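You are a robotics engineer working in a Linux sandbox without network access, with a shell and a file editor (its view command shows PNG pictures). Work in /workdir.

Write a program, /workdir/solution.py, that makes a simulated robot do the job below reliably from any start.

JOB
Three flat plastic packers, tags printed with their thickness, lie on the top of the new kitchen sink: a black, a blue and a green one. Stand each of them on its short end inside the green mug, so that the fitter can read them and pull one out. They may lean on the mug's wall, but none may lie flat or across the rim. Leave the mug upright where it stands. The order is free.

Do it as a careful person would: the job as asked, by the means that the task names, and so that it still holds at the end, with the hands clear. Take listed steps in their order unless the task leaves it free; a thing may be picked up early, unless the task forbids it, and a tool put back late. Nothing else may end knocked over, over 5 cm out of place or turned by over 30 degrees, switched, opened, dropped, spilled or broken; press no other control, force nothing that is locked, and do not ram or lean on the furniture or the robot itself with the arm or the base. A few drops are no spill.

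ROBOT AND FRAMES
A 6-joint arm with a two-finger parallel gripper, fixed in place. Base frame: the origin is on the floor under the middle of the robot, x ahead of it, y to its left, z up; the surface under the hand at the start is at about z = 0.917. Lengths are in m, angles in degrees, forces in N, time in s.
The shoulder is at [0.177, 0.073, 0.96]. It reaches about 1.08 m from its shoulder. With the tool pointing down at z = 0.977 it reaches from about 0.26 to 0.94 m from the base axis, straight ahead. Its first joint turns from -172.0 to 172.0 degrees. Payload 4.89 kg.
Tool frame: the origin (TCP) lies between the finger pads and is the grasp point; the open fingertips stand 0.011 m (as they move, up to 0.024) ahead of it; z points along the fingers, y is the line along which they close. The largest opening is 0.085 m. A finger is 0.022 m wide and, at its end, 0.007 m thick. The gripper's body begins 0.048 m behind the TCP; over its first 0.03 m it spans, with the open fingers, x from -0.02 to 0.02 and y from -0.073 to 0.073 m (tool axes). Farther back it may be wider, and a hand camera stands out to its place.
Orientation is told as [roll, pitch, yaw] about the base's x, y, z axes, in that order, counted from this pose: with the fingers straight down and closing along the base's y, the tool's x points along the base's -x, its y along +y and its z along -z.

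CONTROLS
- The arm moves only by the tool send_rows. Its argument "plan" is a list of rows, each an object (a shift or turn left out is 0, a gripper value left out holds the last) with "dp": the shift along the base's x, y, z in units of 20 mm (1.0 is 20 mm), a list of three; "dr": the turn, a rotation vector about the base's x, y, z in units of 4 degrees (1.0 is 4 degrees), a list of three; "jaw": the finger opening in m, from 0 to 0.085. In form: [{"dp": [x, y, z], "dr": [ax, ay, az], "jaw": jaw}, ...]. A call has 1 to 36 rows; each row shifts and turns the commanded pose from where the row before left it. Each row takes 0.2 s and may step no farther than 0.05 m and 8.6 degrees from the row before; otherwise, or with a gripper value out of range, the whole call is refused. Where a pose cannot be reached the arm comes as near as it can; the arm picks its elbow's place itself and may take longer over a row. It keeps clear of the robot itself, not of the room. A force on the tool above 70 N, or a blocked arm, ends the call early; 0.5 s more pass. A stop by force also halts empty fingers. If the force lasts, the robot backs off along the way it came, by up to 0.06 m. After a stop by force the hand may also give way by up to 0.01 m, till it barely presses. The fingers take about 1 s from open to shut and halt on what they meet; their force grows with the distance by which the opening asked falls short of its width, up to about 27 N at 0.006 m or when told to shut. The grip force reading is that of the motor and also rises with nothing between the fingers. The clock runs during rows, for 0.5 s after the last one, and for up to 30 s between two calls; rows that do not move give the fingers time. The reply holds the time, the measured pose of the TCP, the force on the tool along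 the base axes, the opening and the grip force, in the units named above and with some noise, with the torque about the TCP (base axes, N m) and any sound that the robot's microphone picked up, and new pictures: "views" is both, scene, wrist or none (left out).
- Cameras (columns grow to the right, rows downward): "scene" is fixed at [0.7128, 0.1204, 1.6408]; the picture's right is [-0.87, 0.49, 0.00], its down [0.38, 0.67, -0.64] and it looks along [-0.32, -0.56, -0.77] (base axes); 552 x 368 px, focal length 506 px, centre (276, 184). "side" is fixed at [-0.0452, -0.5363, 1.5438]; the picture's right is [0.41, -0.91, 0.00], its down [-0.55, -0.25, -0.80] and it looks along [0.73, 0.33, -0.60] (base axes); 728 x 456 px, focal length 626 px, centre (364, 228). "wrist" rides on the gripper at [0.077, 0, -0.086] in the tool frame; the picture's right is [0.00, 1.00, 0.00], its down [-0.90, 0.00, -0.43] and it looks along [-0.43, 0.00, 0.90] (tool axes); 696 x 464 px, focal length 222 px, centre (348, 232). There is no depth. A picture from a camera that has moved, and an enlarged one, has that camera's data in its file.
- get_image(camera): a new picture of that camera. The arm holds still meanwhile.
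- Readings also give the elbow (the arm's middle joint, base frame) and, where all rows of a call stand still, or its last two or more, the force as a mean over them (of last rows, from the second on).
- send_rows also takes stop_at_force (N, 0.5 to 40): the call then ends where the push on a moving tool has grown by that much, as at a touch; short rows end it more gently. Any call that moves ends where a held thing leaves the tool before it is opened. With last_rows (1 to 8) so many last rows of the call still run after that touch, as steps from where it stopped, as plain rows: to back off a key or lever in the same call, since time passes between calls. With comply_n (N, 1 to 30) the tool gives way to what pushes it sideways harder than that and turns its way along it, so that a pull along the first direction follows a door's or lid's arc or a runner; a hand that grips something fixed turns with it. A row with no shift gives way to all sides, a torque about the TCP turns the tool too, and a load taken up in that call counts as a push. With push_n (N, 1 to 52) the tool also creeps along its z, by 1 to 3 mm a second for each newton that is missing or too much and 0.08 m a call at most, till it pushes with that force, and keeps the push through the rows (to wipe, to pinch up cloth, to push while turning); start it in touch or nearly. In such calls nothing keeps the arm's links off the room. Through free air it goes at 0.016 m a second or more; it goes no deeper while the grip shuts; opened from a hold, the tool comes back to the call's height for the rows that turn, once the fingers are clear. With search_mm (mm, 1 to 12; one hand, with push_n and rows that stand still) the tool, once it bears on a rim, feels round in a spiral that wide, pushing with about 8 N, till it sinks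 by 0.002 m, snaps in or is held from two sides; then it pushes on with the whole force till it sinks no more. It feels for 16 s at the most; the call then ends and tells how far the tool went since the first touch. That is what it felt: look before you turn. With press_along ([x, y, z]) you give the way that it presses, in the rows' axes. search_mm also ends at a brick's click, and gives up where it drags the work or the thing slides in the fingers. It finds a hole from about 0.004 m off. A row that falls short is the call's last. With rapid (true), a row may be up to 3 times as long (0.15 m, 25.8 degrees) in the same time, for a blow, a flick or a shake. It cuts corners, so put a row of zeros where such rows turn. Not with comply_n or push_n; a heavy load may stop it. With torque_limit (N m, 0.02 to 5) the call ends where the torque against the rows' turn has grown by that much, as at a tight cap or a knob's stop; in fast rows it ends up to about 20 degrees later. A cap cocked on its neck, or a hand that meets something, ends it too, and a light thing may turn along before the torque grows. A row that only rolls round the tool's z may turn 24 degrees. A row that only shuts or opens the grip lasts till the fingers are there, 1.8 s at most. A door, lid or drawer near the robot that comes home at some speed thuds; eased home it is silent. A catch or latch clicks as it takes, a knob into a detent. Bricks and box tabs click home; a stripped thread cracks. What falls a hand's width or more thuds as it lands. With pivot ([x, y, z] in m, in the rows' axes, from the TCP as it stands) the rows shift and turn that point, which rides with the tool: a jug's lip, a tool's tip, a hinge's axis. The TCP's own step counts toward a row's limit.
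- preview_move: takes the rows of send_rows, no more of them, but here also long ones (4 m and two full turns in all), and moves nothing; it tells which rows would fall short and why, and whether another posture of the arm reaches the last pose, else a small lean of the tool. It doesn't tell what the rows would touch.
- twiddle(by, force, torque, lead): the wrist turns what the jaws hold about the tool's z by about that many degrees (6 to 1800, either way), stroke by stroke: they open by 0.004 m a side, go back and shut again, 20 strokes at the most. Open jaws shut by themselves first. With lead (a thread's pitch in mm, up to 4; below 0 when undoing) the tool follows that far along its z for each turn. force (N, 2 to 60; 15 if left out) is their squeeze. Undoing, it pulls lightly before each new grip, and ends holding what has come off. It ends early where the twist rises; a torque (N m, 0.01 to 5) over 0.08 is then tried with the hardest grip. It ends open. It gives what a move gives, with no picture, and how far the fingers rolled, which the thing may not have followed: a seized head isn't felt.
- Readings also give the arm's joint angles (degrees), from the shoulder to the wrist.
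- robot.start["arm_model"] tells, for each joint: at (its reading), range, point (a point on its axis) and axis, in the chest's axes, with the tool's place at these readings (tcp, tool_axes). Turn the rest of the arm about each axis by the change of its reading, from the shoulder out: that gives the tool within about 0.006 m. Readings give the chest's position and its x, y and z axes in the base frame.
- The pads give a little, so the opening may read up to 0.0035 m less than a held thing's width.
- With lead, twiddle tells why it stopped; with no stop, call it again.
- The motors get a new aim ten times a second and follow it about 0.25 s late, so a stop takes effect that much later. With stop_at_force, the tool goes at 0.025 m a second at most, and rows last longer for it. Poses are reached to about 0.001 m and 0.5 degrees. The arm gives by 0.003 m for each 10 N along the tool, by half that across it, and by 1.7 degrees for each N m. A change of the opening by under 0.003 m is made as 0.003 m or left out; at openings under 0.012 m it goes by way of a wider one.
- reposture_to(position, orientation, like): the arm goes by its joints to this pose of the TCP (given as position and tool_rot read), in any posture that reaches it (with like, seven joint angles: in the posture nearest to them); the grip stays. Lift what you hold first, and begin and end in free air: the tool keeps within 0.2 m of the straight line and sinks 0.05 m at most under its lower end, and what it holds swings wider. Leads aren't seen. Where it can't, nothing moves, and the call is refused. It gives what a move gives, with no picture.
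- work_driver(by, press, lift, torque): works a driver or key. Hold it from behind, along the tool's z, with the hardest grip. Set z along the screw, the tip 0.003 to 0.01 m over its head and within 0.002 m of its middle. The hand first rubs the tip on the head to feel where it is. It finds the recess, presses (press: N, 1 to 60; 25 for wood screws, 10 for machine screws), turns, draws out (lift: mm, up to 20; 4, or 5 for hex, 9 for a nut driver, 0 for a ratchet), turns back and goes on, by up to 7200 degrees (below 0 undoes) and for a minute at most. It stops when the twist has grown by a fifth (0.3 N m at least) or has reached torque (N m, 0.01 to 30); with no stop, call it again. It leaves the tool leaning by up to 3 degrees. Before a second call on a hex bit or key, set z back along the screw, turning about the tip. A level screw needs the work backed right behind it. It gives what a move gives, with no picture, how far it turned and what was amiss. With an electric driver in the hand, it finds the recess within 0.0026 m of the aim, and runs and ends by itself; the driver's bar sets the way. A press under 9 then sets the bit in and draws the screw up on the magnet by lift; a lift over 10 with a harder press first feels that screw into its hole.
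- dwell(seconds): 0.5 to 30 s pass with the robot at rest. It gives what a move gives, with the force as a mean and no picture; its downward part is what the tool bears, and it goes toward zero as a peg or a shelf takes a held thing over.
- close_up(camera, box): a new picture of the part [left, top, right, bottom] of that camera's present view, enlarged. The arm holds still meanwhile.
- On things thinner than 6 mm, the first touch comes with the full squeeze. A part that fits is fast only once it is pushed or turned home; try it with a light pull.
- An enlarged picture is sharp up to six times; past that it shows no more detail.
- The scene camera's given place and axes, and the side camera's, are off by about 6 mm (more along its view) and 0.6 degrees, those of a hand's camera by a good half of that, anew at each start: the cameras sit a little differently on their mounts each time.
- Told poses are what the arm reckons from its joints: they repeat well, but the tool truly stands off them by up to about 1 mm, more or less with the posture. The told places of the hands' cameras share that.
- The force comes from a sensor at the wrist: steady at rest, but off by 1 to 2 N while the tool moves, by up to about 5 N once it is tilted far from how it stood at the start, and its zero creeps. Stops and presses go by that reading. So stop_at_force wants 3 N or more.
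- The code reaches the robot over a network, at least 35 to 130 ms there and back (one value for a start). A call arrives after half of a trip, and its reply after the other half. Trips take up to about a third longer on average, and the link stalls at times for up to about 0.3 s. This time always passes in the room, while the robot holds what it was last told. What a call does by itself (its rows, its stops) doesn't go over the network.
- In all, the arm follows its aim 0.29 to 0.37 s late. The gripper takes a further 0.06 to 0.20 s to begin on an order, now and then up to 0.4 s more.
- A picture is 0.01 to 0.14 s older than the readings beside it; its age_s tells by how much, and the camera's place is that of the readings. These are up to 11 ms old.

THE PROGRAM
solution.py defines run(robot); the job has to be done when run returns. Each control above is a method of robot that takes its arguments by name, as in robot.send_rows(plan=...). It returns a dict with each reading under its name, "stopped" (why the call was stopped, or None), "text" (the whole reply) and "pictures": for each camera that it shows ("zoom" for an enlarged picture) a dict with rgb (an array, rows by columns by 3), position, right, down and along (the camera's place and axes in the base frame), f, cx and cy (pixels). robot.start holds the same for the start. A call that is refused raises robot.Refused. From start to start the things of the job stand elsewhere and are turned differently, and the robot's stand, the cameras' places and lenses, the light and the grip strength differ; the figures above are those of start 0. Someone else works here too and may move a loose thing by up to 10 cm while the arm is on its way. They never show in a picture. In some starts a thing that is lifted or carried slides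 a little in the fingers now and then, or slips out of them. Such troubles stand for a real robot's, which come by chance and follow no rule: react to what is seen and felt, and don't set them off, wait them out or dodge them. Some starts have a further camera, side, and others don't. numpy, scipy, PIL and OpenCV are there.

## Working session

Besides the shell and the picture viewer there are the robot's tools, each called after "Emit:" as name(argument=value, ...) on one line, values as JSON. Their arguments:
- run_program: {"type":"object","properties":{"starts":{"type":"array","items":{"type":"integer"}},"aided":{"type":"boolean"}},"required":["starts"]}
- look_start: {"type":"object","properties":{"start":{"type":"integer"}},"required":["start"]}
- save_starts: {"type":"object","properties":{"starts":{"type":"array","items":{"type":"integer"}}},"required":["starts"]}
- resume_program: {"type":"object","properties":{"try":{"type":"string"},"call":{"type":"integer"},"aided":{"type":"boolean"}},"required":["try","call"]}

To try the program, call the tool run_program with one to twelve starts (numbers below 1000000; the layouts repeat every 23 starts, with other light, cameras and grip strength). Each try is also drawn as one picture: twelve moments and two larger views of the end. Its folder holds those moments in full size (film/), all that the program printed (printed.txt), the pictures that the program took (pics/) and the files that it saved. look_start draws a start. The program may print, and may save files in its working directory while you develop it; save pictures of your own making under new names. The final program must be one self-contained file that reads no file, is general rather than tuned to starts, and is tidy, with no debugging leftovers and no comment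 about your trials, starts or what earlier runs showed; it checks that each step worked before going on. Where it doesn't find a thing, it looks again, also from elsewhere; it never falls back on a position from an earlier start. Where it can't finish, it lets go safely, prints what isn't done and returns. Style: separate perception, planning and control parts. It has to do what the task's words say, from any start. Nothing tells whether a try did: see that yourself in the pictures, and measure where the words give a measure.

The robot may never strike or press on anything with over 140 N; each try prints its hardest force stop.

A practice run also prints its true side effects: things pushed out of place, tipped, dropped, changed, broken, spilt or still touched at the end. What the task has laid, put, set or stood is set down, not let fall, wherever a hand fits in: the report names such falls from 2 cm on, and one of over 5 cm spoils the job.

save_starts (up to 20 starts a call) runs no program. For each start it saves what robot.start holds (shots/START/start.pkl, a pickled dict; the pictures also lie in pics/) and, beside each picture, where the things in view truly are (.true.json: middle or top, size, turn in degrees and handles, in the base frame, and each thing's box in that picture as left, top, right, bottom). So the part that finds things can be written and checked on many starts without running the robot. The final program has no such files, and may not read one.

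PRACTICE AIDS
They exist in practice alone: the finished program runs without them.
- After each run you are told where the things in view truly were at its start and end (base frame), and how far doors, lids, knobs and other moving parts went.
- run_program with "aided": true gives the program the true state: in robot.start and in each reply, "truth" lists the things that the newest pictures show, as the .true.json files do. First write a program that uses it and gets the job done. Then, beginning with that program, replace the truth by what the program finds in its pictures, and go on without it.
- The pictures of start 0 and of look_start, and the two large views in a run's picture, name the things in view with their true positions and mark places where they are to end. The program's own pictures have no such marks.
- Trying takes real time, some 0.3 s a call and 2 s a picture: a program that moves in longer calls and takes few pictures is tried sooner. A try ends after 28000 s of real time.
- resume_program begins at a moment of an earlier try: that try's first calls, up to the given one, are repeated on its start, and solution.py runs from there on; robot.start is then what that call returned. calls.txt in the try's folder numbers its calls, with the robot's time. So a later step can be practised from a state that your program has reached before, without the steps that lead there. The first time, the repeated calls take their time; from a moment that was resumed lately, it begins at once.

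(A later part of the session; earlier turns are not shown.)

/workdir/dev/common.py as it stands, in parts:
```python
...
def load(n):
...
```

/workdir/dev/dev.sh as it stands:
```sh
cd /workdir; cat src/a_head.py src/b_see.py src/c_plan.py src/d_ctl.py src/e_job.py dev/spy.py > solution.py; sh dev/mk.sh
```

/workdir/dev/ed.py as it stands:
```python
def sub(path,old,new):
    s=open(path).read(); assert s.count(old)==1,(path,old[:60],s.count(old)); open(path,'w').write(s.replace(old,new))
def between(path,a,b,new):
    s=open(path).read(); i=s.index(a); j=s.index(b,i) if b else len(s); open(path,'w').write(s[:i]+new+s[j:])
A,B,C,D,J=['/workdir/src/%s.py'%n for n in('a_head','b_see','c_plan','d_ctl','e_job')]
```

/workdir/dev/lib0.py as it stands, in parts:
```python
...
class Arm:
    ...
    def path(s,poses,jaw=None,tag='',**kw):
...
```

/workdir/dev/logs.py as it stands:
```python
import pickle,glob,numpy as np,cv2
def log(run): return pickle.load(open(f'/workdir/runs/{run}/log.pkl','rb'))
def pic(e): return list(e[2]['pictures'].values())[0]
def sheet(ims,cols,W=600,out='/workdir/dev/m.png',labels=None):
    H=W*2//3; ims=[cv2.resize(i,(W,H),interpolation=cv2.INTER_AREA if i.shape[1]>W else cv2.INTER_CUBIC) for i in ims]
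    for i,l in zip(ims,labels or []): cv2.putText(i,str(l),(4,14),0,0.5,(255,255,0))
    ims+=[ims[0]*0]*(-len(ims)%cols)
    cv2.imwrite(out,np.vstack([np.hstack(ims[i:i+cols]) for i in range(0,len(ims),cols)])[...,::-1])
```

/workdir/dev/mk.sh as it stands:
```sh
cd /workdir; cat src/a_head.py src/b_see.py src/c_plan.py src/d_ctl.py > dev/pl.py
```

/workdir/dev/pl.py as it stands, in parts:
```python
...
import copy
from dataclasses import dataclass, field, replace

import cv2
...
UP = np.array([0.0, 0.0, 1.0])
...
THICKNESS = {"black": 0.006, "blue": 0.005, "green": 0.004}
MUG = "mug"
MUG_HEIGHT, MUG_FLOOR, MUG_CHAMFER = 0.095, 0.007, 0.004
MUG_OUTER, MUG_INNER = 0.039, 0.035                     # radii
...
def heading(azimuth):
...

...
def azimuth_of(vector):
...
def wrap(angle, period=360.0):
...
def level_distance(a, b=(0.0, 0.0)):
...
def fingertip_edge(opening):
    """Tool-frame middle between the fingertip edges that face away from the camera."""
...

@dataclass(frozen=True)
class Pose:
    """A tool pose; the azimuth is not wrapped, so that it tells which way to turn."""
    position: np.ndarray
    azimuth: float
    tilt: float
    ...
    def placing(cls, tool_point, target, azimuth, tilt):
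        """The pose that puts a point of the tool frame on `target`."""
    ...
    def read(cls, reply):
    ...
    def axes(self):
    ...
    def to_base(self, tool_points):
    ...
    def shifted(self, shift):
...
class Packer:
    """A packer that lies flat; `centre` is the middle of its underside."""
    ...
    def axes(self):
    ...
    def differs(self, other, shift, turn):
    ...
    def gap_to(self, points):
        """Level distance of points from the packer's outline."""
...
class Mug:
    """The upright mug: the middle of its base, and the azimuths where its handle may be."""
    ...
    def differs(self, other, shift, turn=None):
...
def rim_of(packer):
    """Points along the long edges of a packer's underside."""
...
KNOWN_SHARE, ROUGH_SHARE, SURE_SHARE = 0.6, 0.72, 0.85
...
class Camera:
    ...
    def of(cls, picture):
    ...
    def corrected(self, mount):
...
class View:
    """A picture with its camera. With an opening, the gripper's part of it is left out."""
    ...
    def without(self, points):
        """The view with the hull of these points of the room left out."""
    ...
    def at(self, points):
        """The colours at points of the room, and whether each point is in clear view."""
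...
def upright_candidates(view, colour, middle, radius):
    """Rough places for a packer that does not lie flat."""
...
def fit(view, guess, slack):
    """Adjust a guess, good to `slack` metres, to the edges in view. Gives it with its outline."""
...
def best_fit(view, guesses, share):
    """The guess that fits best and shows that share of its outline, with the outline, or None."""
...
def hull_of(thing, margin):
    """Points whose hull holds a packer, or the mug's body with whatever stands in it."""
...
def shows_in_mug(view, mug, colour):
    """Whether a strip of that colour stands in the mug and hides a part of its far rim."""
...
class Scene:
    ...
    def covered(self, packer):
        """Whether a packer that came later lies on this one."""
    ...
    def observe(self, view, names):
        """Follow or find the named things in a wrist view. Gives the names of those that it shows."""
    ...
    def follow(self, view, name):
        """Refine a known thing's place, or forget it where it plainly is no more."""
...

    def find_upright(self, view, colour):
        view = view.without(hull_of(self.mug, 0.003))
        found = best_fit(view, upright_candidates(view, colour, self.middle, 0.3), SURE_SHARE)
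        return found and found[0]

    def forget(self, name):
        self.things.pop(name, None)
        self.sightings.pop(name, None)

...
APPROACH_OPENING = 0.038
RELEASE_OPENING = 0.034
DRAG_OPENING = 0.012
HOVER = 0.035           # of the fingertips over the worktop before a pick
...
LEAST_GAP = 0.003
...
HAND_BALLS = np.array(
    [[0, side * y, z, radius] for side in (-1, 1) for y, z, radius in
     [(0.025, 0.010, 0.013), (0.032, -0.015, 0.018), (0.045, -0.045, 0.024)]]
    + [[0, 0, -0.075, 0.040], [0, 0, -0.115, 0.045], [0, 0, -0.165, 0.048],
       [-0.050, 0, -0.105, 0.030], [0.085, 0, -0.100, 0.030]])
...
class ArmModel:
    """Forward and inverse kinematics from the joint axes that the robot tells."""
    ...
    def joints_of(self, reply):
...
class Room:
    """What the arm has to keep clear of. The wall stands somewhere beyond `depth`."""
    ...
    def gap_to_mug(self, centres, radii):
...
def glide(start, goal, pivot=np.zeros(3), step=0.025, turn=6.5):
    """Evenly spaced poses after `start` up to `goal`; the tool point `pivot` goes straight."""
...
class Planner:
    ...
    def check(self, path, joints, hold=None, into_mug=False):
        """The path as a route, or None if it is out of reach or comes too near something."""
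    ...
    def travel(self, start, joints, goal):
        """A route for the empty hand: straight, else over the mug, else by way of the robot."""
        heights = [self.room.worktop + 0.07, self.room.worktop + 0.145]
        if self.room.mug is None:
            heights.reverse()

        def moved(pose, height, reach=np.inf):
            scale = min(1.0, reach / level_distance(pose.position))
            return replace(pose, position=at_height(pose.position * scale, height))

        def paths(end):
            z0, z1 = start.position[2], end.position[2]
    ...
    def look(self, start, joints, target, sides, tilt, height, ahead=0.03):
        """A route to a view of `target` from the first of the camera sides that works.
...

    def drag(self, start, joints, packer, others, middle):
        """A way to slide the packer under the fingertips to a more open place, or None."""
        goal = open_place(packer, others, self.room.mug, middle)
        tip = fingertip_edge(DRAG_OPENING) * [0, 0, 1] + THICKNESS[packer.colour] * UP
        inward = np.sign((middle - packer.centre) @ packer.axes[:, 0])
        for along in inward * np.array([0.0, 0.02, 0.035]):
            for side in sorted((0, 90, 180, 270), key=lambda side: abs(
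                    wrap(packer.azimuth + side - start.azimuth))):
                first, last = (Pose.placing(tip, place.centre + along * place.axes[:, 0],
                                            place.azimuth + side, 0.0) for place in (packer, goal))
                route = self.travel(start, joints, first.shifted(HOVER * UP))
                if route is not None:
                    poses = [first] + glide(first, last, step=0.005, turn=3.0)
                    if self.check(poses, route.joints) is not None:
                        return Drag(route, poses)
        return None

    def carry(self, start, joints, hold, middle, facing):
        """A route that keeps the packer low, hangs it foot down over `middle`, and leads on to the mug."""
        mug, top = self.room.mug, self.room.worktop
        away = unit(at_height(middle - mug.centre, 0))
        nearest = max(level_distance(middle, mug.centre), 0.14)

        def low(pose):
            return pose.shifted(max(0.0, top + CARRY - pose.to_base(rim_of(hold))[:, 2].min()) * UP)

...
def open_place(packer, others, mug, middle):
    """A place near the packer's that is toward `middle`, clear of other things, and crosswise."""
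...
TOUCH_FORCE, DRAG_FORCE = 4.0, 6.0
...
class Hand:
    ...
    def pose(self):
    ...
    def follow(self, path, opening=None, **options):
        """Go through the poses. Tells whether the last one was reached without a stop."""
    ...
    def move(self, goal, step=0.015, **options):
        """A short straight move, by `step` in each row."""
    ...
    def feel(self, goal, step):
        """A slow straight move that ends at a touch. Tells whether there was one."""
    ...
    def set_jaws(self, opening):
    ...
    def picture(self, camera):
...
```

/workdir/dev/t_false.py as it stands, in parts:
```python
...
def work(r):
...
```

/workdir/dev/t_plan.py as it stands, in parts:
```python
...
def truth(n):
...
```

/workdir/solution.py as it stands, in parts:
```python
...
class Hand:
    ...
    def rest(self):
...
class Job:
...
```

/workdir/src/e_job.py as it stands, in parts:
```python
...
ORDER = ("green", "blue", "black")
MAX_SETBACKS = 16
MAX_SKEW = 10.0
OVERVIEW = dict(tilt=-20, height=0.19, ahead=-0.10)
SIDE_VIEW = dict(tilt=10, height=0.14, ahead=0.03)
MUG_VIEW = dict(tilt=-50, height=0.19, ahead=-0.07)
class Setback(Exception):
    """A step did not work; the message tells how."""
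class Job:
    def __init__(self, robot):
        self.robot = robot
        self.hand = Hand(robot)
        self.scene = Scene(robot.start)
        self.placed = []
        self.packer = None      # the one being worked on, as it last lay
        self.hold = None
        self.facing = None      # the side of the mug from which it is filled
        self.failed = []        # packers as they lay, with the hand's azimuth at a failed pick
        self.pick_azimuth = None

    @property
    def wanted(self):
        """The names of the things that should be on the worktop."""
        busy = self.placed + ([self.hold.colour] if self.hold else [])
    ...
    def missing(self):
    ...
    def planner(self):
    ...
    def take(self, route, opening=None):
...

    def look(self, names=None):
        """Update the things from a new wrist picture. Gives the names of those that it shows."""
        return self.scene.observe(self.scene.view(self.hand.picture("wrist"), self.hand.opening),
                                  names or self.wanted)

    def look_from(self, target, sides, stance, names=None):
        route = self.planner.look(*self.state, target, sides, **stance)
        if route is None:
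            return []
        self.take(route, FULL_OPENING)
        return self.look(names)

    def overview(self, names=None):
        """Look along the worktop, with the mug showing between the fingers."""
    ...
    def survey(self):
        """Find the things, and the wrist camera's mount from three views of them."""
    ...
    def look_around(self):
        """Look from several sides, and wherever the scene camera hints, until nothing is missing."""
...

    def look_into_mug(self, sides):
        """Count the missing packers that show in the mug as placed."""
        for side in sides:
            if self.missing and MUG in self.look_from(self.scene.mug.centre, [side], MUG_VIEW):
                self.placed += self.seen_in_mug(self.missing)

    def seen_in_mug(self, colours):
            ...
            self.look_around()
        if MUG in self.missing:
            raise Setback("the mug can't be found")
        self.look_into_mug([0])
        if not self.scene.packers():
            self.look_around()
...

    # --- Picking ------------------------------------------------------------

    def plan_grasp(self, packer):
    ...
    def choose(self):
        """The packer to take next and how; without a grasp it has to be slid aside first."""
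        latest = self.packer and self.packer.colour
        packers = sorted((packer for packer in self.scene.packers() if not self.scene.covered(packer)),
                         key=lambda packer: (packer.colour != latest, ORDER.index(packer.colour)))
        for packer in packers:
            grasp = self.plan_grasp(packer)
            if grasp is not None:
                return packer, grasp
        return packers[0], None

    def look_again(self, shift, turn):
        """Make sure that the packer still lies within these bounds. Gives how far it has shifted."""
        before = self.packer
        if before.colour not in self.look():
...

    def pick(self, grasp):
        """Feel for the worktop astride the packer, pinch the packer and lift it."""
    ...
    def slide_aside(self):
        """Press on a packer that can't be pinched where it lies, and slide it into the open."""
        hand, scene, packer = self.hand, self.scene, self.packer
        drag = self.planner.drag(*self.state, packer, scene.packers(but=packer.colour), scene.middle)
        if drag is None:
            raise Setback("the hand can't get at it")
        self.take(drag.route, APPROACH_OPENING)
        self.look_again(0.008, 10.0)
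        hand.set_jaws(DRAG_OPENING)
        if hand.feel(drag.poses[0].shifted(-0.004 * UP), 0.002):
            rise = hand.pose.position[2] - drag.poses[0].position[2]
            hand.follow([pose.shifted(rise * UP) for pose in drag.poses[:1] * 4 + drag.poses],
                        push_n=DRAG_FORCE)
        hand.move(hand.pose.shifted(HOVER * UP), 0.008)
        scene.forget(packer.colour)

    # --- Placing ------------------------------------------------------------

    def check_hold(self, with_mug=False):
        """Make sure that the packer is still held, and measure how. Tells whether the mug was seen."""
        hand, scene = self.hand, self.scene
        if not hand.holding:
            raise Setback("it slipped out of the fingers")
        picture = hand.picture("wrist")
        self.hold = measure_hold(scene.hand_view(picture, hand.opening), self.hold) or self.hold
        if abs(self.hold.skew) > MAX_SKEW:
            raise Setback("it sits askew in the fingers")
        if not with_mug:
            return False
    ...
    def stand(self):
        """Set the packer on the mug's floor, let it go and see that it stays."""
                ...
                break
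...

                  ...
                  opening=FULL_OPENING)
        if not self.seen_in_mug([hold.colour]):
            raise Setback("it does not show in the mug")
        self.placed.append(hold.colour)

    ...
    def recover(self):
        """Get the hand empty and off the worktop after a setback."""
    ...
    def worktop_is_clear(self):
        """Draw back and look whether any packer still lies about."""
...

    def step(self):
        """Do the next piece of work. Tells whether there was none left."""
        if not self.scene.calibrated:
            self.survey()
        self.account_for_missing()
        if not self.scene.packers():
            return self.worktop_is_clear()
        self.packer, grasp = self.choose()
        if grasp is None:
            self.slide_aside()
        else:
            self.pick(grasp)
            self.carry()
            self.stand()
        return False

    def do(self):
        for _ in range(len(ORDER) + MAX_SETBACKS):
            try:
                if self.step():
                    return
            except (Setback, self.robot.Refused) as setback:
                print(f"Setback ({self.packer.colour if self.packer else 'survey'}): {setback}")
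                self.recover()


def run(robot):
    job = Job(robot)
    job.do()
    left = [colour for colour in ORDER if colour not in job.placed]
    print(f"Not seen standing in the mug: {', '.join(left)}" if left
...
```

View /workdir/dev/m.png

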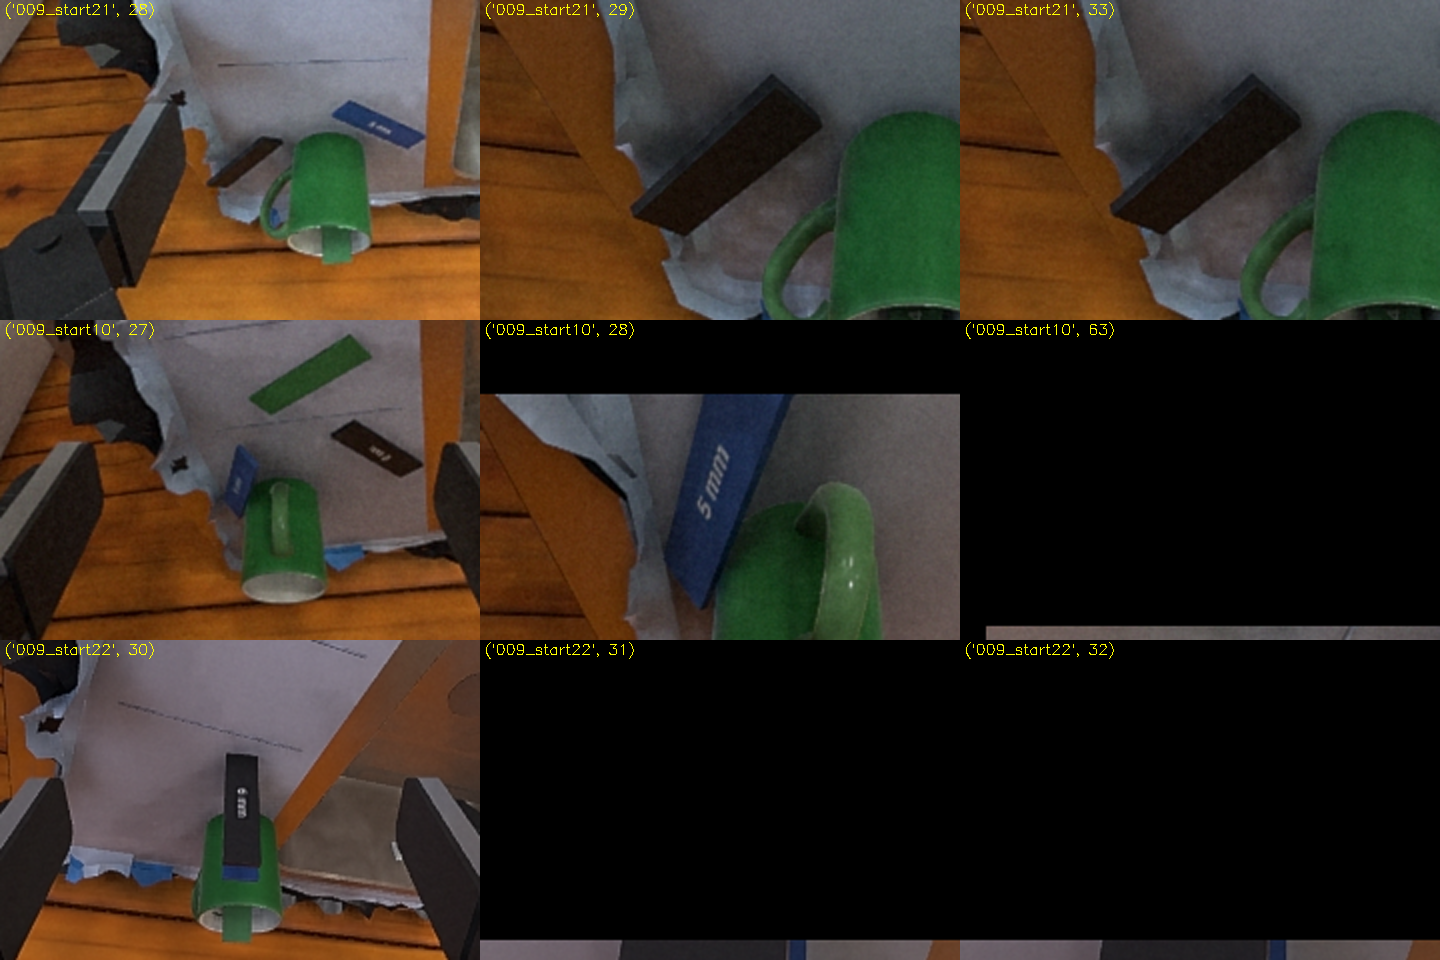

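```bash
cd /workdir && cp -r src dev/src_009 && cat > /tmp/e1.py <<'EOF'
from ed import *
# ---- planning
sub(C,'''@dataclass
class Drag:
    route: Route            # to the hover above the first pose
    poses: list             # with the fingertips on the packer's face
''','''@dataclass
class Stroke:
    route: Route            # to the hover above the first pose
    poses: list             # of the shut fingers, along a level line
''')
sub(C,'''        heights = [self.room.worktop + 0.07, self.room.worktop + 0.145]
''','''        if self.room.gap_to_mug(goal.to_base(HAND_BALLS[:, :3]), HAND_BALLS[:, 3]) < LEAST_GAP:
            return None
        heights = [self.room.worktop + 0.07, self.room.worktop + 0.145]
''')
between(C,'    def drag(self','    def carry(self','''    def stroke(self, start, joints, lines, azimuth, turn=0.0):
        """A stroke of the fingertips along the first of the lines that allows one, or None.

        The hand is square to `azimuth` at first, and turns by `turn` on the way.
        """
        sides = sorted(azimuth + np.arange(0, 360, 90), key=lambda side: abs(wrap(side - start.azimuth)))
        for tilt, line, side in product((0.0, 30.0, -30.0), lines, sides):
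            tip = fingertip_edge(STROKE_OPENING) * [np.sign(tilt), 0, 1]
            first, last = Pose.placing(tip, line[0], side, tilt), Pose.placing(tip, line[1], side + turn, tilt)
            route = self.travel(start, joints, first.shifted(HOVER * UP))
            if route is not None:
                poses = [first] + glide(first, last, tip, step=0.005, turn=3.0)
                if self.check(poses, route.joints) is not None:
                    return Stroke(route, poses)
        return None

    def drag(self, start, joints, packer, others, middle):
        """A stroke that slides the packer under the fingertips to a more open place."""
        goal = open_place(packer, others, self.room.mug, middle)
        inward = np.sign((middle - packer.centre) @ packer.axes[:, 0])
        lines = [[place.centre + place.axes @ [inward * along, 0.0, THICKNESS[packer.colour]]
                  for place in (packer, goal)] for along in (0.0, 0.02, 0.035, -0.03)]
        return self.stroke(start, joints, lines, packer.azimuth, goal.azimuth - packer.azimuth)

    def topple(self, start, joints, upright, middle):
        """A stroke that pushes the packer over, toward `middle` if it can."""
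        spot = upright.base + 0.7 * upright.height * upright.rising
        way = heading(upright.azimuth + 90)
        way *= np.copysign(1.0, way @ (middle - spot))
        lines = [[spot - 0.03 * side * way, spot + 0.01 * side * way] for side in (1, -1)]
        return self.stroke(start, joints, lines, upright.azimuth)

''')
sub(C,'DRAG_OPENING = 0.012','STROKE_OPENING = 0.012')
sub(A,'from dataclasses import dataclass, field, replace\n','from collections import Counter\nfrom dataclasses import dataclass, field, replace\nfrom itertools import product\n')
# ---- perception
between(B,'    def find_upright(self','    def forget(self','''    def find_upright(self, views, colour):
        """The packer standing on an edge or an end, from the latest view that shows it so, or None."""
        for view in reversed(views):
            view = view.without(hull_of(self.mug, 0.003))
            found = best_fit(view, upright_candidates(view, colour, self.middle, 0.25), SURE_SHARE)
            if found is not None:
                return found[0]
        return None

''')
# ---- job
sub(J,'MAX_SETBACKS = 16\n','MAX_STEPS = 28\nPATIENCE = 4            # setbacks with one packer before the others get their turn\n')
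sub(J,'''        self.pick_azimuth = None

''','''        self.pick_azimuth = None
        self.setbacks = Counter()
        self.views = []         # from the wrist, in this step

''')
between(J,'    def look(self, names=None)','    def look_from','''    def look(self, names=None):
        """Update the things from a new wrist picture. Gives the names of those that it shows."""
        scene, mug = self.scene, self.scene.mug
        self.views.append(scene.view(self.hand.picture("wrist"), self.hand.opening))
        shown = scene.observe(self.views[-1], names or self.wanted)
        if scene.calibrated and mug is not None and (scene.mug is None or scene.mug.differs(mug, 0.015)):
            raise Setback("the mug is not where it was")
        return shown

''')
between(J,'    def look_into_mug','    # --- Picking','''    def look_closer(self):
        """Look from above at packers that were seen only once: a standing one can seem to lie flat."""
        for packer in self.scene.packers():
            if len(self.scene.sightings.get(packer.colour, [])) < 2:
                self.look_from(packer.centre, [70, -70, 0], SIDE_VIEW)

    def look_into_mug(self, sides):
        """Count the missing packers that show in the mug as placed."""
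        for side in sides:
            if self.missing and MUG in self.look_from(self.scene.mug.centre, [side], MUG_VIEW):
                self.placed += [colour for colour in self.missing
                                if shows_in_mug(self.views[-1], self.scene.mug, colour)]

    def account_for_missing(self):
        """Find what is missing. A packer may have fallen into the mug, or lie under another."""
        if self.missing:
            self.overview()
        if MUG in self.missing:
            self.look_around()
        if MUG in self.missing:
            raise Setback("the mug can't be found")
        self.look_closer()
        self.look_into_mug([0])
        if not self.scene.packers():
            self.look_around()
            self.look_closer()
            self.look_into_mug([45, -45])

''')
between(J,'        packers = sorted((packer for','    def look_again','''        packers = sorted((packer for packer in self.scene.packers() if not self.scene.covered(packer)),
                         key=lambda packer: (packer.colour != latest, ORDER.index(packer.colour)))
        rounds = {packer.colour: self.setbacks[packer.colour] // PATIENCE for packer in packers}
        packers = [packer for packer in packers if rounds[packer.colour] == min(rounds.values())]
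        for packer in packers:
            grasp = self.plan_grasp(packer)
            if grasp is not None:
                return packer, grasp
        return packers[0], None

''')
between(J,'        drag = self.planner.drag','    # --- Placing','''        drag = self.planner.drag(*self.state, packer, scene.packers(but=packer.colour), scene.middle)
        self.take(drag and drag.route, APPROACH_OPENING)
        self.look_again(0.008, 10.0)
        hand.set_jaws(STROKE_OPENING)
        if hand.feel(drag.poses[0].shifted(-0.004 * UP), 0.002):
            rise = hand.pose.position[2] - drag.poses[0].position[2]
            hand.follow([pose.shifted(rise * UP) for pose in drag.poses[:1] * 4 + drag.poses],
                        push_n=DRAG_FORCE, press_along=(-UP).tolist())
        hand.move(hand.pose.shifted(HOVER * UP), 0.008)
        scene.forget(packer.colour)

    def topple(self):
        """Push over a fallen packer that stands on an edge or an end. Tells whether there was one."""
        for colour in self.missing:
            upright = self.scene.find_upright(self.views, colour)
            stroke = upright and self.planner.topple(*self.state, upright, self.scene.middle)
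            if stroke is not None:
                self.take(stroke.route, STROKE_OPENING)
                if not self.hand.feel(stroke.poses[0], 0.004):
                    self.hand.follow(stroke.poses, stop_at_force=TOUCH_FORCE)
                self.hand.move(self.hand.pose.shifted(HOVER * UP), 0.008)
                return True
        return False

''')
sub(J,'''        if not self.seen_in_mug([hold.colour]):
''','''        if not (self.look([MUG]) and shows_in_mug(self.views[-1], scene.mug, hold.colour)):
''')
between(J,'    def step(self)','def run(robot)','''    def step(self):
        """Do the next piece of work. Tells whether there was none left."""
        self.views = []
        if not self.scene.calibrated:
            self.survey()
        self.account_for_missing()
        if not self.scene.packers():
            return not self.topple() and self.worktop_is_clear()
        self.packer, grasp = self.choose()
        if grasp is None:
            self.slide_aside()
        else:
            self.pick(grasp)
            self.carry()
            self.stand()
        return False

    def do(self):
        for _ in range(MAX_STEPS):
            try:
                if self.step():
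                    return
            except (Setback, self.robot.Refused, ValueError) as setback:
                subject = self.packer.colour if self.packer else "survey"
                print(f"Setback ({subject}): {setback}")
                self.setbacks[subject] += 1
                self.recover()


''')
EOF
PYTHONPATH=dev python3 /tmp/e1.py && sh dev/mk.sh && cat > dev/t_near.py <<'EOF'
# random flat places beside the mug: is there a grasp or a drag?
import sys,time; sys.path.insert(0,'/workdir/dev')
from t_plan import *
rng=np.random.default_rng(1); R=Counter()
for n in range(0,23,2):
    s,_=load(n); P,mug=truth(n); model=ArmModel(s); mid=np.mean([p.centre for p in P.values()],0); o=[]
    for k in range(8):
        h=rng.uniform(0,360); m=replace(mug,handle=h+np.array([-10.,0,10]))
        while True:
            p=Packer('blue',mug.centre+rng.uniform(0.05,0.11)*heading(azimuth_of(mid-mug.centre)+rng.uniform(-100,100)),rng.uniform(0,180))
            if level_distance(rim_of(p),mug.centre).min()>0.038 and p.gap_to(mug.centre)>0.038: break
        pl=Planner(model,Room(0.917,max(level_distance(mug.centre),level_distance(p.centre))+0.06,m)); pose=Pose.read(s); q=model.joints_of(s)
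        r=pl.look(pose,q,mid,[0],-20,0.19,-0.10); pose,q=r.path[-1],r.joints; t0=time.time()
        if pl.grasp(pose,q,p,[],mid,[p.azimuth,p.azimuth+180]): res='grasp'
        else:
            d=pl.drag(pose,q,p,[],mid); res='NONE' if d is None else 'drag%d'%d.poses[0].tilt
        R[res]+=1; o.append('%s(%.0fs)'%(res,time.time()-t0))
    print(n,*o,flush=True)
print(R)
EOF
python3 dev/t_near.py
```

```text
0 grasp(1s) NONE(2s) grasp(1s) grasp(0s) grasp(0s) grasp(0s) grasp(0s) drag30(1s)
2 drag0(1s) drag-30(2s) grasp(0s) grasp(0s) grasp(0s) drag0(2s) drag0(1s) grasp(0s)
4 grasp(0s) grasp(0s) drag30(1s) grasp(0s) drag30(1s) grasp(0s) drag30(1s) grasp(0s)
6 grasp(0s) grasp(1s) grasp(0s) grasp(0s) grasp(1s) grasp(0s) grasp(0s) drag30(1s)
8 NONE(3s) drag30(1s) drag0(1s) grasp(0s) grasp(0s) drag30(1s) grasp(0s) grasp(0s)
10 grasp(0s) drag30(2s) grasp(0s) drag-30(0s) NONE(1s) grasp(0s) grasp(0s) grasp(0s)
12 grasp(1s) drag0(1s) drag30(2s) grasp(0s) drag30(2s) grasp(0s) drag30(2s) drag30(1s)
14 grasp(0s) grasp(0s) drag30(0s) NONE(0s) drag30(1s) grasp(0s) drag30(2s) grasp(0s)
16 grasp(0s) drag30(1s) drag30(2s) NONE(1s) grasp(0s) drag-30(0s) grasp(0s) grasp(0s)
18 grasp(0s) grasp(0s) grasp(0s) grasp(0s) NONE(0s) grasp(0s) drag30(2s) grasp(0s)
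20 grasp(0s) grasp(0s) grasp(0s) grasp(0s) grasp(0s) drag-30(3s) NONE(1s) grasp(0s)
22 grasp(0s) NONE(1s) grasp(0s) grasp(0s) grasp(1s) grasp(0s) drag30(1s) grasp(0s)
Counter({'grasp': 60, 'drag30': 19, 'NONE': 8, 'drag0': 5, 'drag-30': 4})
```

```bash
cd /workdir && grep -c 'mug:LOST' runs/00[6-9]_*/log.txt | grep -v ':0'; grep -n -B2 'mug:LOST' runs/00[6-9]_*/log.txt | cut -c1-260 | head -40; cat runs/009_start0/calls.txt | head -40; ls runs/009_start0
```

```text
1 6.1 s send_rows
2 6.1 s get_image
3 11.8 s send_rows
4 11.9 s get_image
5 18.8 s send_rows
6 18.9 s get_image
7 23.7 s send_rows
8 24.0 s get_image
9 25.9 s send_rows
10 28.2 s send_rows
11 28.2 s get_image
12 30.2 s send_rows
13 31.3 s dwell
14 32.4 s send_rows
15 34.2 s send_rows
16 35.2 s dwell
17 36.9 s send_rows
18 36.9 s get_image
19 41.3 s send_rows
20 41.3 s get_image
21 43.7 s send_rows
22 44.8 s send_rows
23 46.0 s send_rows
24 46.1 s get_image
25 47.1 s dwell
26 49.2 s send_rows
27 49.2 s get_image
28 58.6 s send_rows
29 58.7 s get_image
30 60.4 s dwell
31 68.1 s send_rows
32 68.2 s get_image
33 76.9 s send_rows
34 77.0 s get_image
35 78.8 s dwell
36 86.3 s send_rows
37 86.4 s get_image
38 95.2 s send_rows
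39 95.2 s get_image
40 97.1 s dwell
calls.txt
film
film.png
log.pkl
log.txt
mount.pkl
pics
printed.txt
solution.py
```

```bash
cd /workdir && grep -n 'TEST DROP' -B4 runs/009_start0/log.txt runs/009_start22/log.txt | cut -c1-200
```

```text
runs/009_start0/log.txt-29-21 carry/_take2 send_ 8 43.7 [0.5671, -0.3794, 1.1271] [0.1, -53.4, -33.7] F [-0.4, -0.8, -1.2] w 0.0279 27.3  
runs/009_start0/log.txt-30-22 carry/_take2 send_ 1 44.8 [0.567, -0.3794, 1.1271] [0.1, -53.4, -33.7] F [-0.4, -0.8, -0.9] w 0.0401 0.1  ['heard: thud']
runs/009_start0/log.txt-31-23 carry/_take2 send_ 1 46.0 [0.567, -0.3794, 1.1271] [0.1, -53.4, -33.7] F [-0.2, -1.0, -1.0] w 0.0199 0.1  
runs/009_start0/log.txt-32-24 carry/_take2 picture 7
runs/009_start0/log.txt:33:>>> Setback (green): TEST DROP at 0.121
--
runs/009_start22/log.txt-34-24 carry/_take2 send_ 11 55.0 [0.5937, -0.4308, 1.1278] [0.6, -51.8, -35.4] F [-1.1, -2.5, 1.1] w 0.0281 37.5  
runs/009_start22/log.txt-35-25 carry/_take2 send_ 1 56.3 [0.5936, -0.4308, 1.128] [0.6, -51.8, -35.4] F [-0.9, -2.5, 1.0] w 0.0396 0.1  ['heard: thud']
runs/009_start22/log.txt-36-26 carry/_take2 send_ 1 57.6 [0.5936, -0.4308, 1.128] [0.6, -51.8, -35.4] F [-1.1, -2.2, 1.4] w 0.0197 0.1  
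runs/009_start22/log.txt-37-27 carry/_take2 picture 8
runs/009_start22/log.txt:38:>>> Setback (green): TEST DROP at 0.095
--
runs/009_start22/log.txt-100-73 carry/_take2 send_ 11 146.5 [0.5946, -0.4312, 1.127] [0.2, -54.4, -34.9] F [-0.3, -2.6, 0.8] w 0.0281 38.3  
runs/009_start22/log.txt-101-74 carry/_take2 send_ 1 147.7 [0.5945, -0.4312, 1.1269] [0.2, -54.3, -34.9] F [-0.2, -2.4, 0.9] w 0.0396 0.1  ['heard: thud']
runs/009_start22/log.txt-102-75 carry/_take2 send_ 1 149.0 [0.5945, -0.4312, 1.1269] [0.2, -54.3, -34.9] F [-0.2, -2.8, 0.9] w 0.0197 0.1  
runs/009_start22/log.txt-103-76 carry/_take2 picture 21
runs/009_start22/log.txt:104:>>> Setback (blue): TEST DROP at 0.095
--
runs/009_start22/log.txt-134-98 carry/_take2 send_ 10 193.4 [0.5728, -0.4205, 1.1293] [0.2, -52.4, -34.7] F [-0.7, -2.4, 0.7] w 0.0281 38.3  
runs/009_start22/log.txt-135-99 carry/_take2 send_ 1 194.7 [0.5725, -0.4206, 1.1293] [0.2, -52.4, -34.9] F [-0.7, -2.4, 0.8] w 0.0396 0.0  ['heard: thud']
runs/009_start22/log.txt-136-100 carry/_take2 send_ 1 196.0 [0.5725, -0.4206, 1.1293] [0.2, -52.4, -34.9] F [-0.8, -2.3, 1.0] w 0.0197 0.0  
runs/009_start22/log.txt-137-101 carry/_take2 picture 29
runs/009_start22/log.txt:138:>>> Setback (black): TEST DROP at 0.120
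```

```bash
cd /workdir && cat > dev/resume.py <<'EOF'
# usage: python3 dev/resume.py START  -> appends a harness so the program can begin in mid-try
import sys,pickle,numpy as np
s=pickle.load(open('/workdir/shots/%s/start.pkl'%sys.argv[1],'rb'))
def plain(v):
    if isinstance(v,dict): return {k:plain(x) for k,x in v.items() if k not in('rgb','text','truth')}
    if isinstance(v,(list,tuple,np.ndarray)): return [plain(x) for x in v]
    return v.item() if isinstance(v,np.generic) else v
open('/workdir/solution.py','a').write('''
_S0=%r
_run2=run; _init=Job.__init__
class _R:
    def __init__(s,r):
        s.r=r; s.start=dict(_S0); s.start['pictures']={'wrist':_S0['pictures']['wrist'],'scene':r.get_image(camera='scene')['pictures']['scene']}
    def __getattr__(s,n): return getattr(s.r,n)
def _i2(self,robot): _init(self,robot); self.hand.rest()
Job.__init__=_i2
def run(robot): _run2(_R(robot))
'''%plain(s))
EOF
sh dev/dev.sh && python3 dev/resume.py 0 && python3 -c "import solution" && grep -n 'TEST DROP\|picture' runs/009_start21/log.txt | grep -B1 'TEST DROP'; cat runs/009_start21/printed.txt | cut -c1-150 | head -30; cat runs/009_start22/printed.txt | cut -c1-150 | head
```

```text
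42:31 carry/_take2 picture 9
43:>>> Setback (green): TEST DROP at 0.135
--
105:79 carry/_take2 picture 21
106:>>> Setback (blue): TEST DROP at 0.085
--
134:101 carry/_take2 picture 27
135:>>> Setback (black): TEST DROP at 0.054
29.4 Setback (green): it is not where it was
60.5 Setback (green): TEST DROP at 0.135
155.6 Setback (blue): TEST DROP at 0.085
195.2 Setback (black): TEST DROP at 0.054
205.2 Setback (blue): the hand can't get at it
217.8 Setback (blue): the hand can't get at it
232.6 Setback (blue): the hand can't get at it
246.7 Setback (blue): the hand can't get at it
261.1 Setback (blue): the hand can't get at it
275.2 Setback (blue): the hand can't get at it
288.2 Setback (blue): the hand can't get at it
302.1 Setback (blue): the hand can't get at it
314.9 Setback (blue): the hand can't get at it
328.6 Setback (blue): the hand can't get at it
342.6 Setback (blue): the hand can't get at it
356.3 Setback (blue): the hand can't get at it
371.4 Setback (blue): the hand can't get at it
385.4 Setback (blue): the hand can't get at it
391.1 Not seen standing in the mug: blue, black
24.5 Setback (green): it is not where it was
57.6 Setback (green): TEST DROP at 0.095
72.5 Setback (green): it is not where it was
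149.0 Setback (blue): TEST DROP at 0.095
196.0 Setback (black): TEST DROP at 0.120
215.7 Setback (black): the arm fell short
226.0 Setback (black): the arm fell short
295.8 Setback (black): it is not where it was
371.6 All three packers stand in the mug.
```

Emit:
resume_program(try="009_start0", call=25, aided=true)

```text
start 0: the program ran to its end; ended at 331 s after 125 calls; force stops 0; side effects: none; picture: runs/010_start0/film.png
truly, at the start (base frame, m): six millimetre packer middle [0.569, -0.427, 0.92], turned -168.0 degrees; mug2 top [0.691, -0.462, 0.924], turned 27.0 degrees; five millimetre packer middle [0.463, -0.362, 0.919], turned -40.0 degrees; four millimetre packer middle [0.565, -0.265, 0.919], turned 140.0 degrees; mug middle [0.707, -0.453, 0.964], turned 27.0 degrees
truly, at the end (base frame, m): six millimetre packer middle [0.7, -0.468, 0.972], turned -34.0 degrees; mug2 top [0.691, -0.462, 0.924], turned 27.0 degrees; five millimetre packer middle [0.706, -0.472, 0.973], turned -34.0 degrees; four millimetre packer middle [0.693, -0.463, 0.972], turned 146.0 degrees; mug middle [0.707, -0.453, 0.964], turned 27.0 degrees
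330.5 All three packers stand in the mug.
```

```bash
cd /workdir && grep -n 'topple' -A1 runs/010_start0/log.txt | cut -c1-230; sh dev/dev.sh && python3 dev/resume.py 22
```

```text
123:91 topple send_ 12 267.1 [0.6544, -0.3328, 0.996] [-0.2, 0.3, -121.0] F [-0.1, -0.1, -0.4] w 0.012 0.2  
124:92 topple send_ 10 269.8 [0.6545, -0.3331, 0.9602] [0.3, -0.2, -121.0] F [0.0, -0.3, 0.2] w 0.012 0.1  
125:93 topple send_ 10 272.4 [0.6208, -0.3117, 0.9612] [-0.2, 0.3, -120.5] F [0.1, -0.2, -0.3] w 0.012 0.2  
126:94 topple send_ 6 274.3 [0.6208, -0.3118, 0.9965] [-0.2, 0.3, -120.5] F [-0.2, 0.1, -0.7] w 0.012 0.1  
127-95 account_for_missing/overview/look_from send_ 24 279.8 [0.4224, -0.3511, 1.1068] [0.1, -20.3, -22.3] F [-0.2, 0.0, -0.4] w 0.0851 0.1  
```

Emit:
resume_program(try="009_start22", call=101, aided=true)

```text
start 22: the program ran to its end; ended at 762 s after 137 calls; force stops 0; side effects: none; picture: runs/011_start22/film.png
truly, at the start (base frame, m): six millimetre packer middle [0.57, -0.532, 0.92], turned 158.0 degrees; mug2 top [0.702, -0.489, 0.924], turned -67.0 degrees; five millimetre packer middle [0.414, -0.346, 0.919], turned 137.0 degrees; four millimetre packer middle [0.486, -0.271, 0.919], turned -178.0 degrees
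truly, at the end (base frame, m): six millimetre packer middle [0.591, -0.432, 0.967], turned -35.0 degrees; mug2 top [0.702, -0.489, 0.924], turned -67.0 degrees; five millimetre packer middle [0.613, -0.444, 0.967], turned 145.0 degrees; four millimetre packer middle [0.72, -0.501, 0.973], turned -34.0 degrees
293.4 Setback (survey): the things were not seen well enough
534.1 Setback (black): it is not where it was
661.9 Setback (black): it is not where it was
762.0 Not seen standing in the mug: blue
```

```bash
cd /workdir && cut -c1-210 runs/011_start22/log.txt | grep -v 'send_\|dwell' | awk 'NR>45' | head -150
```

```text
52 account_for_missing/look_around picture 26
54 account_for_missing/look_around/look_from/look picture 27
      SEE mug(old)[ 0.7    -0.4869] e2.9; blue:LOST; black:LOST
55 account_for_missing/look_around picture 28
57 account_for_missing/look_around/look_from/look picture 29
      SEE mug(old)[ 0.7    -0.4869] e2.9; blue:LOST; black:LOST
58 account_for_missing/look_around picture 30
60 account_for_missing/look_around/look_from/look picture 31
      SEE mug(old)[ 0.7    -0.4869] e2.9; blue:LOST; black:LOST
61 account_for_missing/look_around picture 32
64 account_for_missing/look_around/look_from/look picture 33
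      SEE mug(old)[ 0.7    -0.4869] e2.9; blue:LOST; black:LOST
66 account_for_missing/look_into_mug/look_from/look picture 34
      SEE mug[ 0.6986 -0.4888] e3.4; blue:LOST; black:LOST
68 account_for_missing/look_into_mug/look_from/look picture 35
      SEE mug[ 0.7015 -0.4863] e2.8; blue:LOST; black:LOST
70 worktop_is_clear/overview/look_from/look picture 36
      SEE mug[ 0.7015 -0.4863] e2.8; green:LOST; blue:LOST; black[0.5557 0.1977]151.1 e630.7
72 account_for_missing/overview/look_from/look picture 37
      SEE mug[ 0.7015 -0.4863] e2.8; blue:LOST; black[0.5549 0.1987]151.1 e631.7
74 account_for_missing/look_into_mug/look_from/look picture 38
      SEE mug[ 0.6997 -0.4868] e3.2; blue:LOST; black(old)[0.5549 0.1987]151.1 e631.7
77 pick/look_again/look picture 39
      SEE mug(old)[ 0.6997 -0.4868] e3.2; blue:LOST; black:LOST
>>> Setback (black): it is not where it was
81 account_for_missing/overview/look_from/look picture 40
      SEE mug[ 0.6997 -0.4868] e3.2; blue:LOST; black:LOST
83 account_for_missing/look_into_mug/look_from/look picture 41
      SEE mug[ 0.6999 -0.4868] e3.0; blue:LOST; black:LOST
84 account_for_missing/look_around picture 42
86 account_for_missing/look_around/look_from/look picture 43
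      SEE mug(old)[ 0.6999 -0.4868] e3.0; blue:LOST; black:LOST
88 account_for_missing/look_around/look_from/look picture 44
      SEE mug(old)[ 0.6999 -0.4868] e3.0; blue:LOST; black:LOST
89 account_for_missing/look_around picture 45
91 account_for_missing/look_around/look_from/look picture 46
      SEE mug(old)[ 0.6999 -0.4868] e3.0; blue:LOST; black:LOST
92 account_for_missing/look_around picture 47
94 account_for_missing/look_around/look_from/look picture 48
      SEE mug(old)[ 0.6999 -0.4868] e3.0; blue:LOST; black:LOST
95 account_for_missing/look_around picture 49
98 account_for_missing/look_around/look_from/look picture 50
      SEE mug(old)[ 0.6999 -0.4868] e3.0; blue:LOST; black:LOST
100 account_for_missing/look_into_mug/look_from/look picture 51
      SEE mug[ 0.699  -0.4888] e3.0; blue:LOST; black:LOST
102 account_for_missing/look_into_mug/look_from/look picture 52
      SEE mug[ 0.7015 -0.4863] e2.8; blue:LOST; black:LOST
104 worktop_is_clear/overview/look_from/look picture 53
      SEE mug[ 0.7015 -0.4863] e2.8; green:LOST; blue:LOST; black[0.5551 0.1976]151.4 e630.6
106 account_for_missing/overview/look_from/look picture 54
      SEE mug[ 0.7015 -0.4863] e2.8; blue:LOST; black[0.5546 0.1989]151.2 e631.9
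108 account_for_missing/look_into_mug/look_from/look picture 55
      SEE mug[ 0.7   -0.487] e2.8; blue:LOST; black(old)[0.5546 0.1989]151.2 e631.9
111 pick/look_again/look picture 56
      SEE mug(old)[ 0.7   -0.487] e2.8; blue:LOST; black:LOST
>>> Setback (black): it is not where it was
115 account_for_missing/overview/look_from/look picture 57
      SEE mug[ 0.7   -0.487] e2.8; blue:LOST; black:LOST
117 account_for_missing/look_into_mug/look_from/look picture 58
      SEE mug[ 0.6997 -0.4867] e3.2; blue:LOST; black:LOST
118 account_for_missing/look_around picture 59
120 account_for_missing/look_around/look_from/look picture 60
      SEE mug(old)[ 0.6997 -0.4867] e3.2; blue:LOST; black:LOST
121 account_for_missing/look_around picture 61
123 account_for_missing/look_around/look_from/look picture 62
      SEE mug(old)[ 0.6997 -0.4867] e3.2; blue:LOST; black:LOST
124 account_for_missing/look_around picture 63
126 account_for_missing/look_around/look_from/look picture 64
      SEE mug(old)[ 0.6997 -0.4867] e3.2; blue:LOST; black:LOST
127 account_for_missing/look_around picture 65
130 account_for_missing/look_around/look_from/look picture 66
      SEE mug(old)[ 0.6997 -0.4867] e3.2; blue:LOST; black:LOST
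132 account_for_missing/look_into_mug/look_from/look picture 67
      SEE mug[ 0.6987 -0.4886] e3.3; blue:LOST; black:LOST
134 account_for_missing/look_into_mug/look_from/look picture 68
      SEE mug[ 0.7012 -0.4863] e2.8; blue:LOST; black:LOST
136 worktop_is_clear/overview/look_from/look picture 69
      SEE mug[ 0.7012 -0.4863] e2.8; green:LOST; blue:LOST; black:LOST
>>> Not seen standing in the mug: blue
mount [0.00141933 0.00182983 0.0039236  0.00311488 0.00049087 0.00218479]
```

```bash
cd /workdir && cat dev/v.py; python3 - <<'EOF'
import sys; sys.path.insert(0,'dev')
from logs import *
L=log('011_start22'); ks=[36,39,66,67,68,69]
sheet([pic(L[k])['rgb'] for k in ks],3,W=600,labels=ks)
EOF
```

```text
from logs import *
L=log('007_start14'); L1=log('007_start11'); L8=log('007_start8')
print([(i,e[0][-18:]) for i,e in enumerate(L1)][:22]); print([(i,e[0][-18:]) for i,e in enumerate(L8)][15:30])
g=lambda a:(255*(a/255)**0.8).astype('u1')
ims=[g(pic(L[i])['rgb']) for i in (17,20,29)]+[g(pic(L1[i])['rgb']) for i in (7,11,16)]+[g(pic(L8[i])['rgb']) for i in (15,16,18)]
sheet(ims,3)
```

View /workdir/dev/m.png

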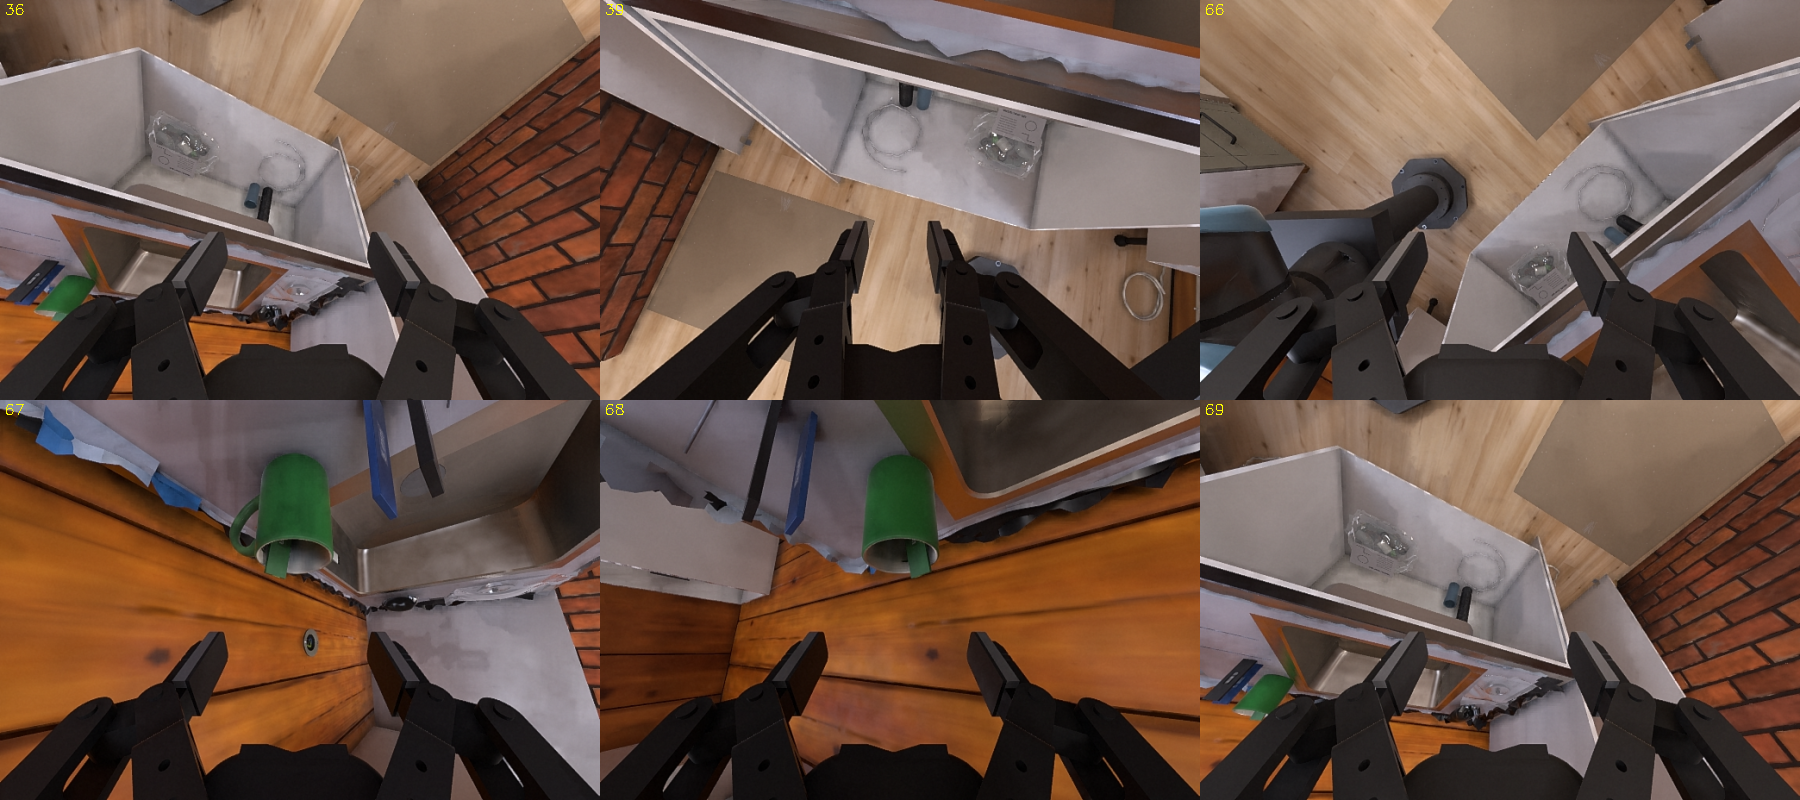

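```bash
cd /workdir && cat > dev/t_w.py <<'EOF'
import sys; sys.path.insert(0,'/workdir/dev')
from t_see import *
np.set_printoptions(linewidth=220,precision=2,suppress=True)
def strip(view,mug):
    far = azimuth_of(mug.centre - view.camera.position)
    wall = mug.centre + MUG_INNER * heading(far + np.arange(-75.0, 76.0, 2.5))
    rgb, clear = view.at(wall[:, None] + np.outer(MUG_HEIGHT + np.linspace(-0.03, 0.014, 40), UP))
    return np.clip(255*(rgb.transpose(1,0,2)[::-1]/255)**0.6,0,255).astype('u1')
L=log('011_start22'); m=pickle.load(open('runs/011_start22/mount.pkl','rb')); ims=[];lab=[]
for k in (66,67,68,58,51,52):
    e=L[k]; v=View(pic(e),Camera.of(pic(e)).corrected(m),0.085); mug=fit(v,Mug(np.array([0.7,-0.487,0.917])),0.005)[0]
    if k!=66: ims.append(strip(v,mug)); lab.append((k,bool(shows_in_mug(v,mug,'black'))))
D=pickle.load(open('dev/inmug.pkl','rb'))
for r,k,tag,p,m,mug,inside in D:
    v=View(p,Camera.of(p).corrected(m),0.085)
    if inside and 'stand' not in tag: ims.append(strip(v,mug)); lab.append((r[2:],k,bool(shows_in_mug(v,mug,'black'))))
sheet(ims,6,W=300,labels=lab)
EOF
python3 dev/t_w.py
```

```text
(no output)
```

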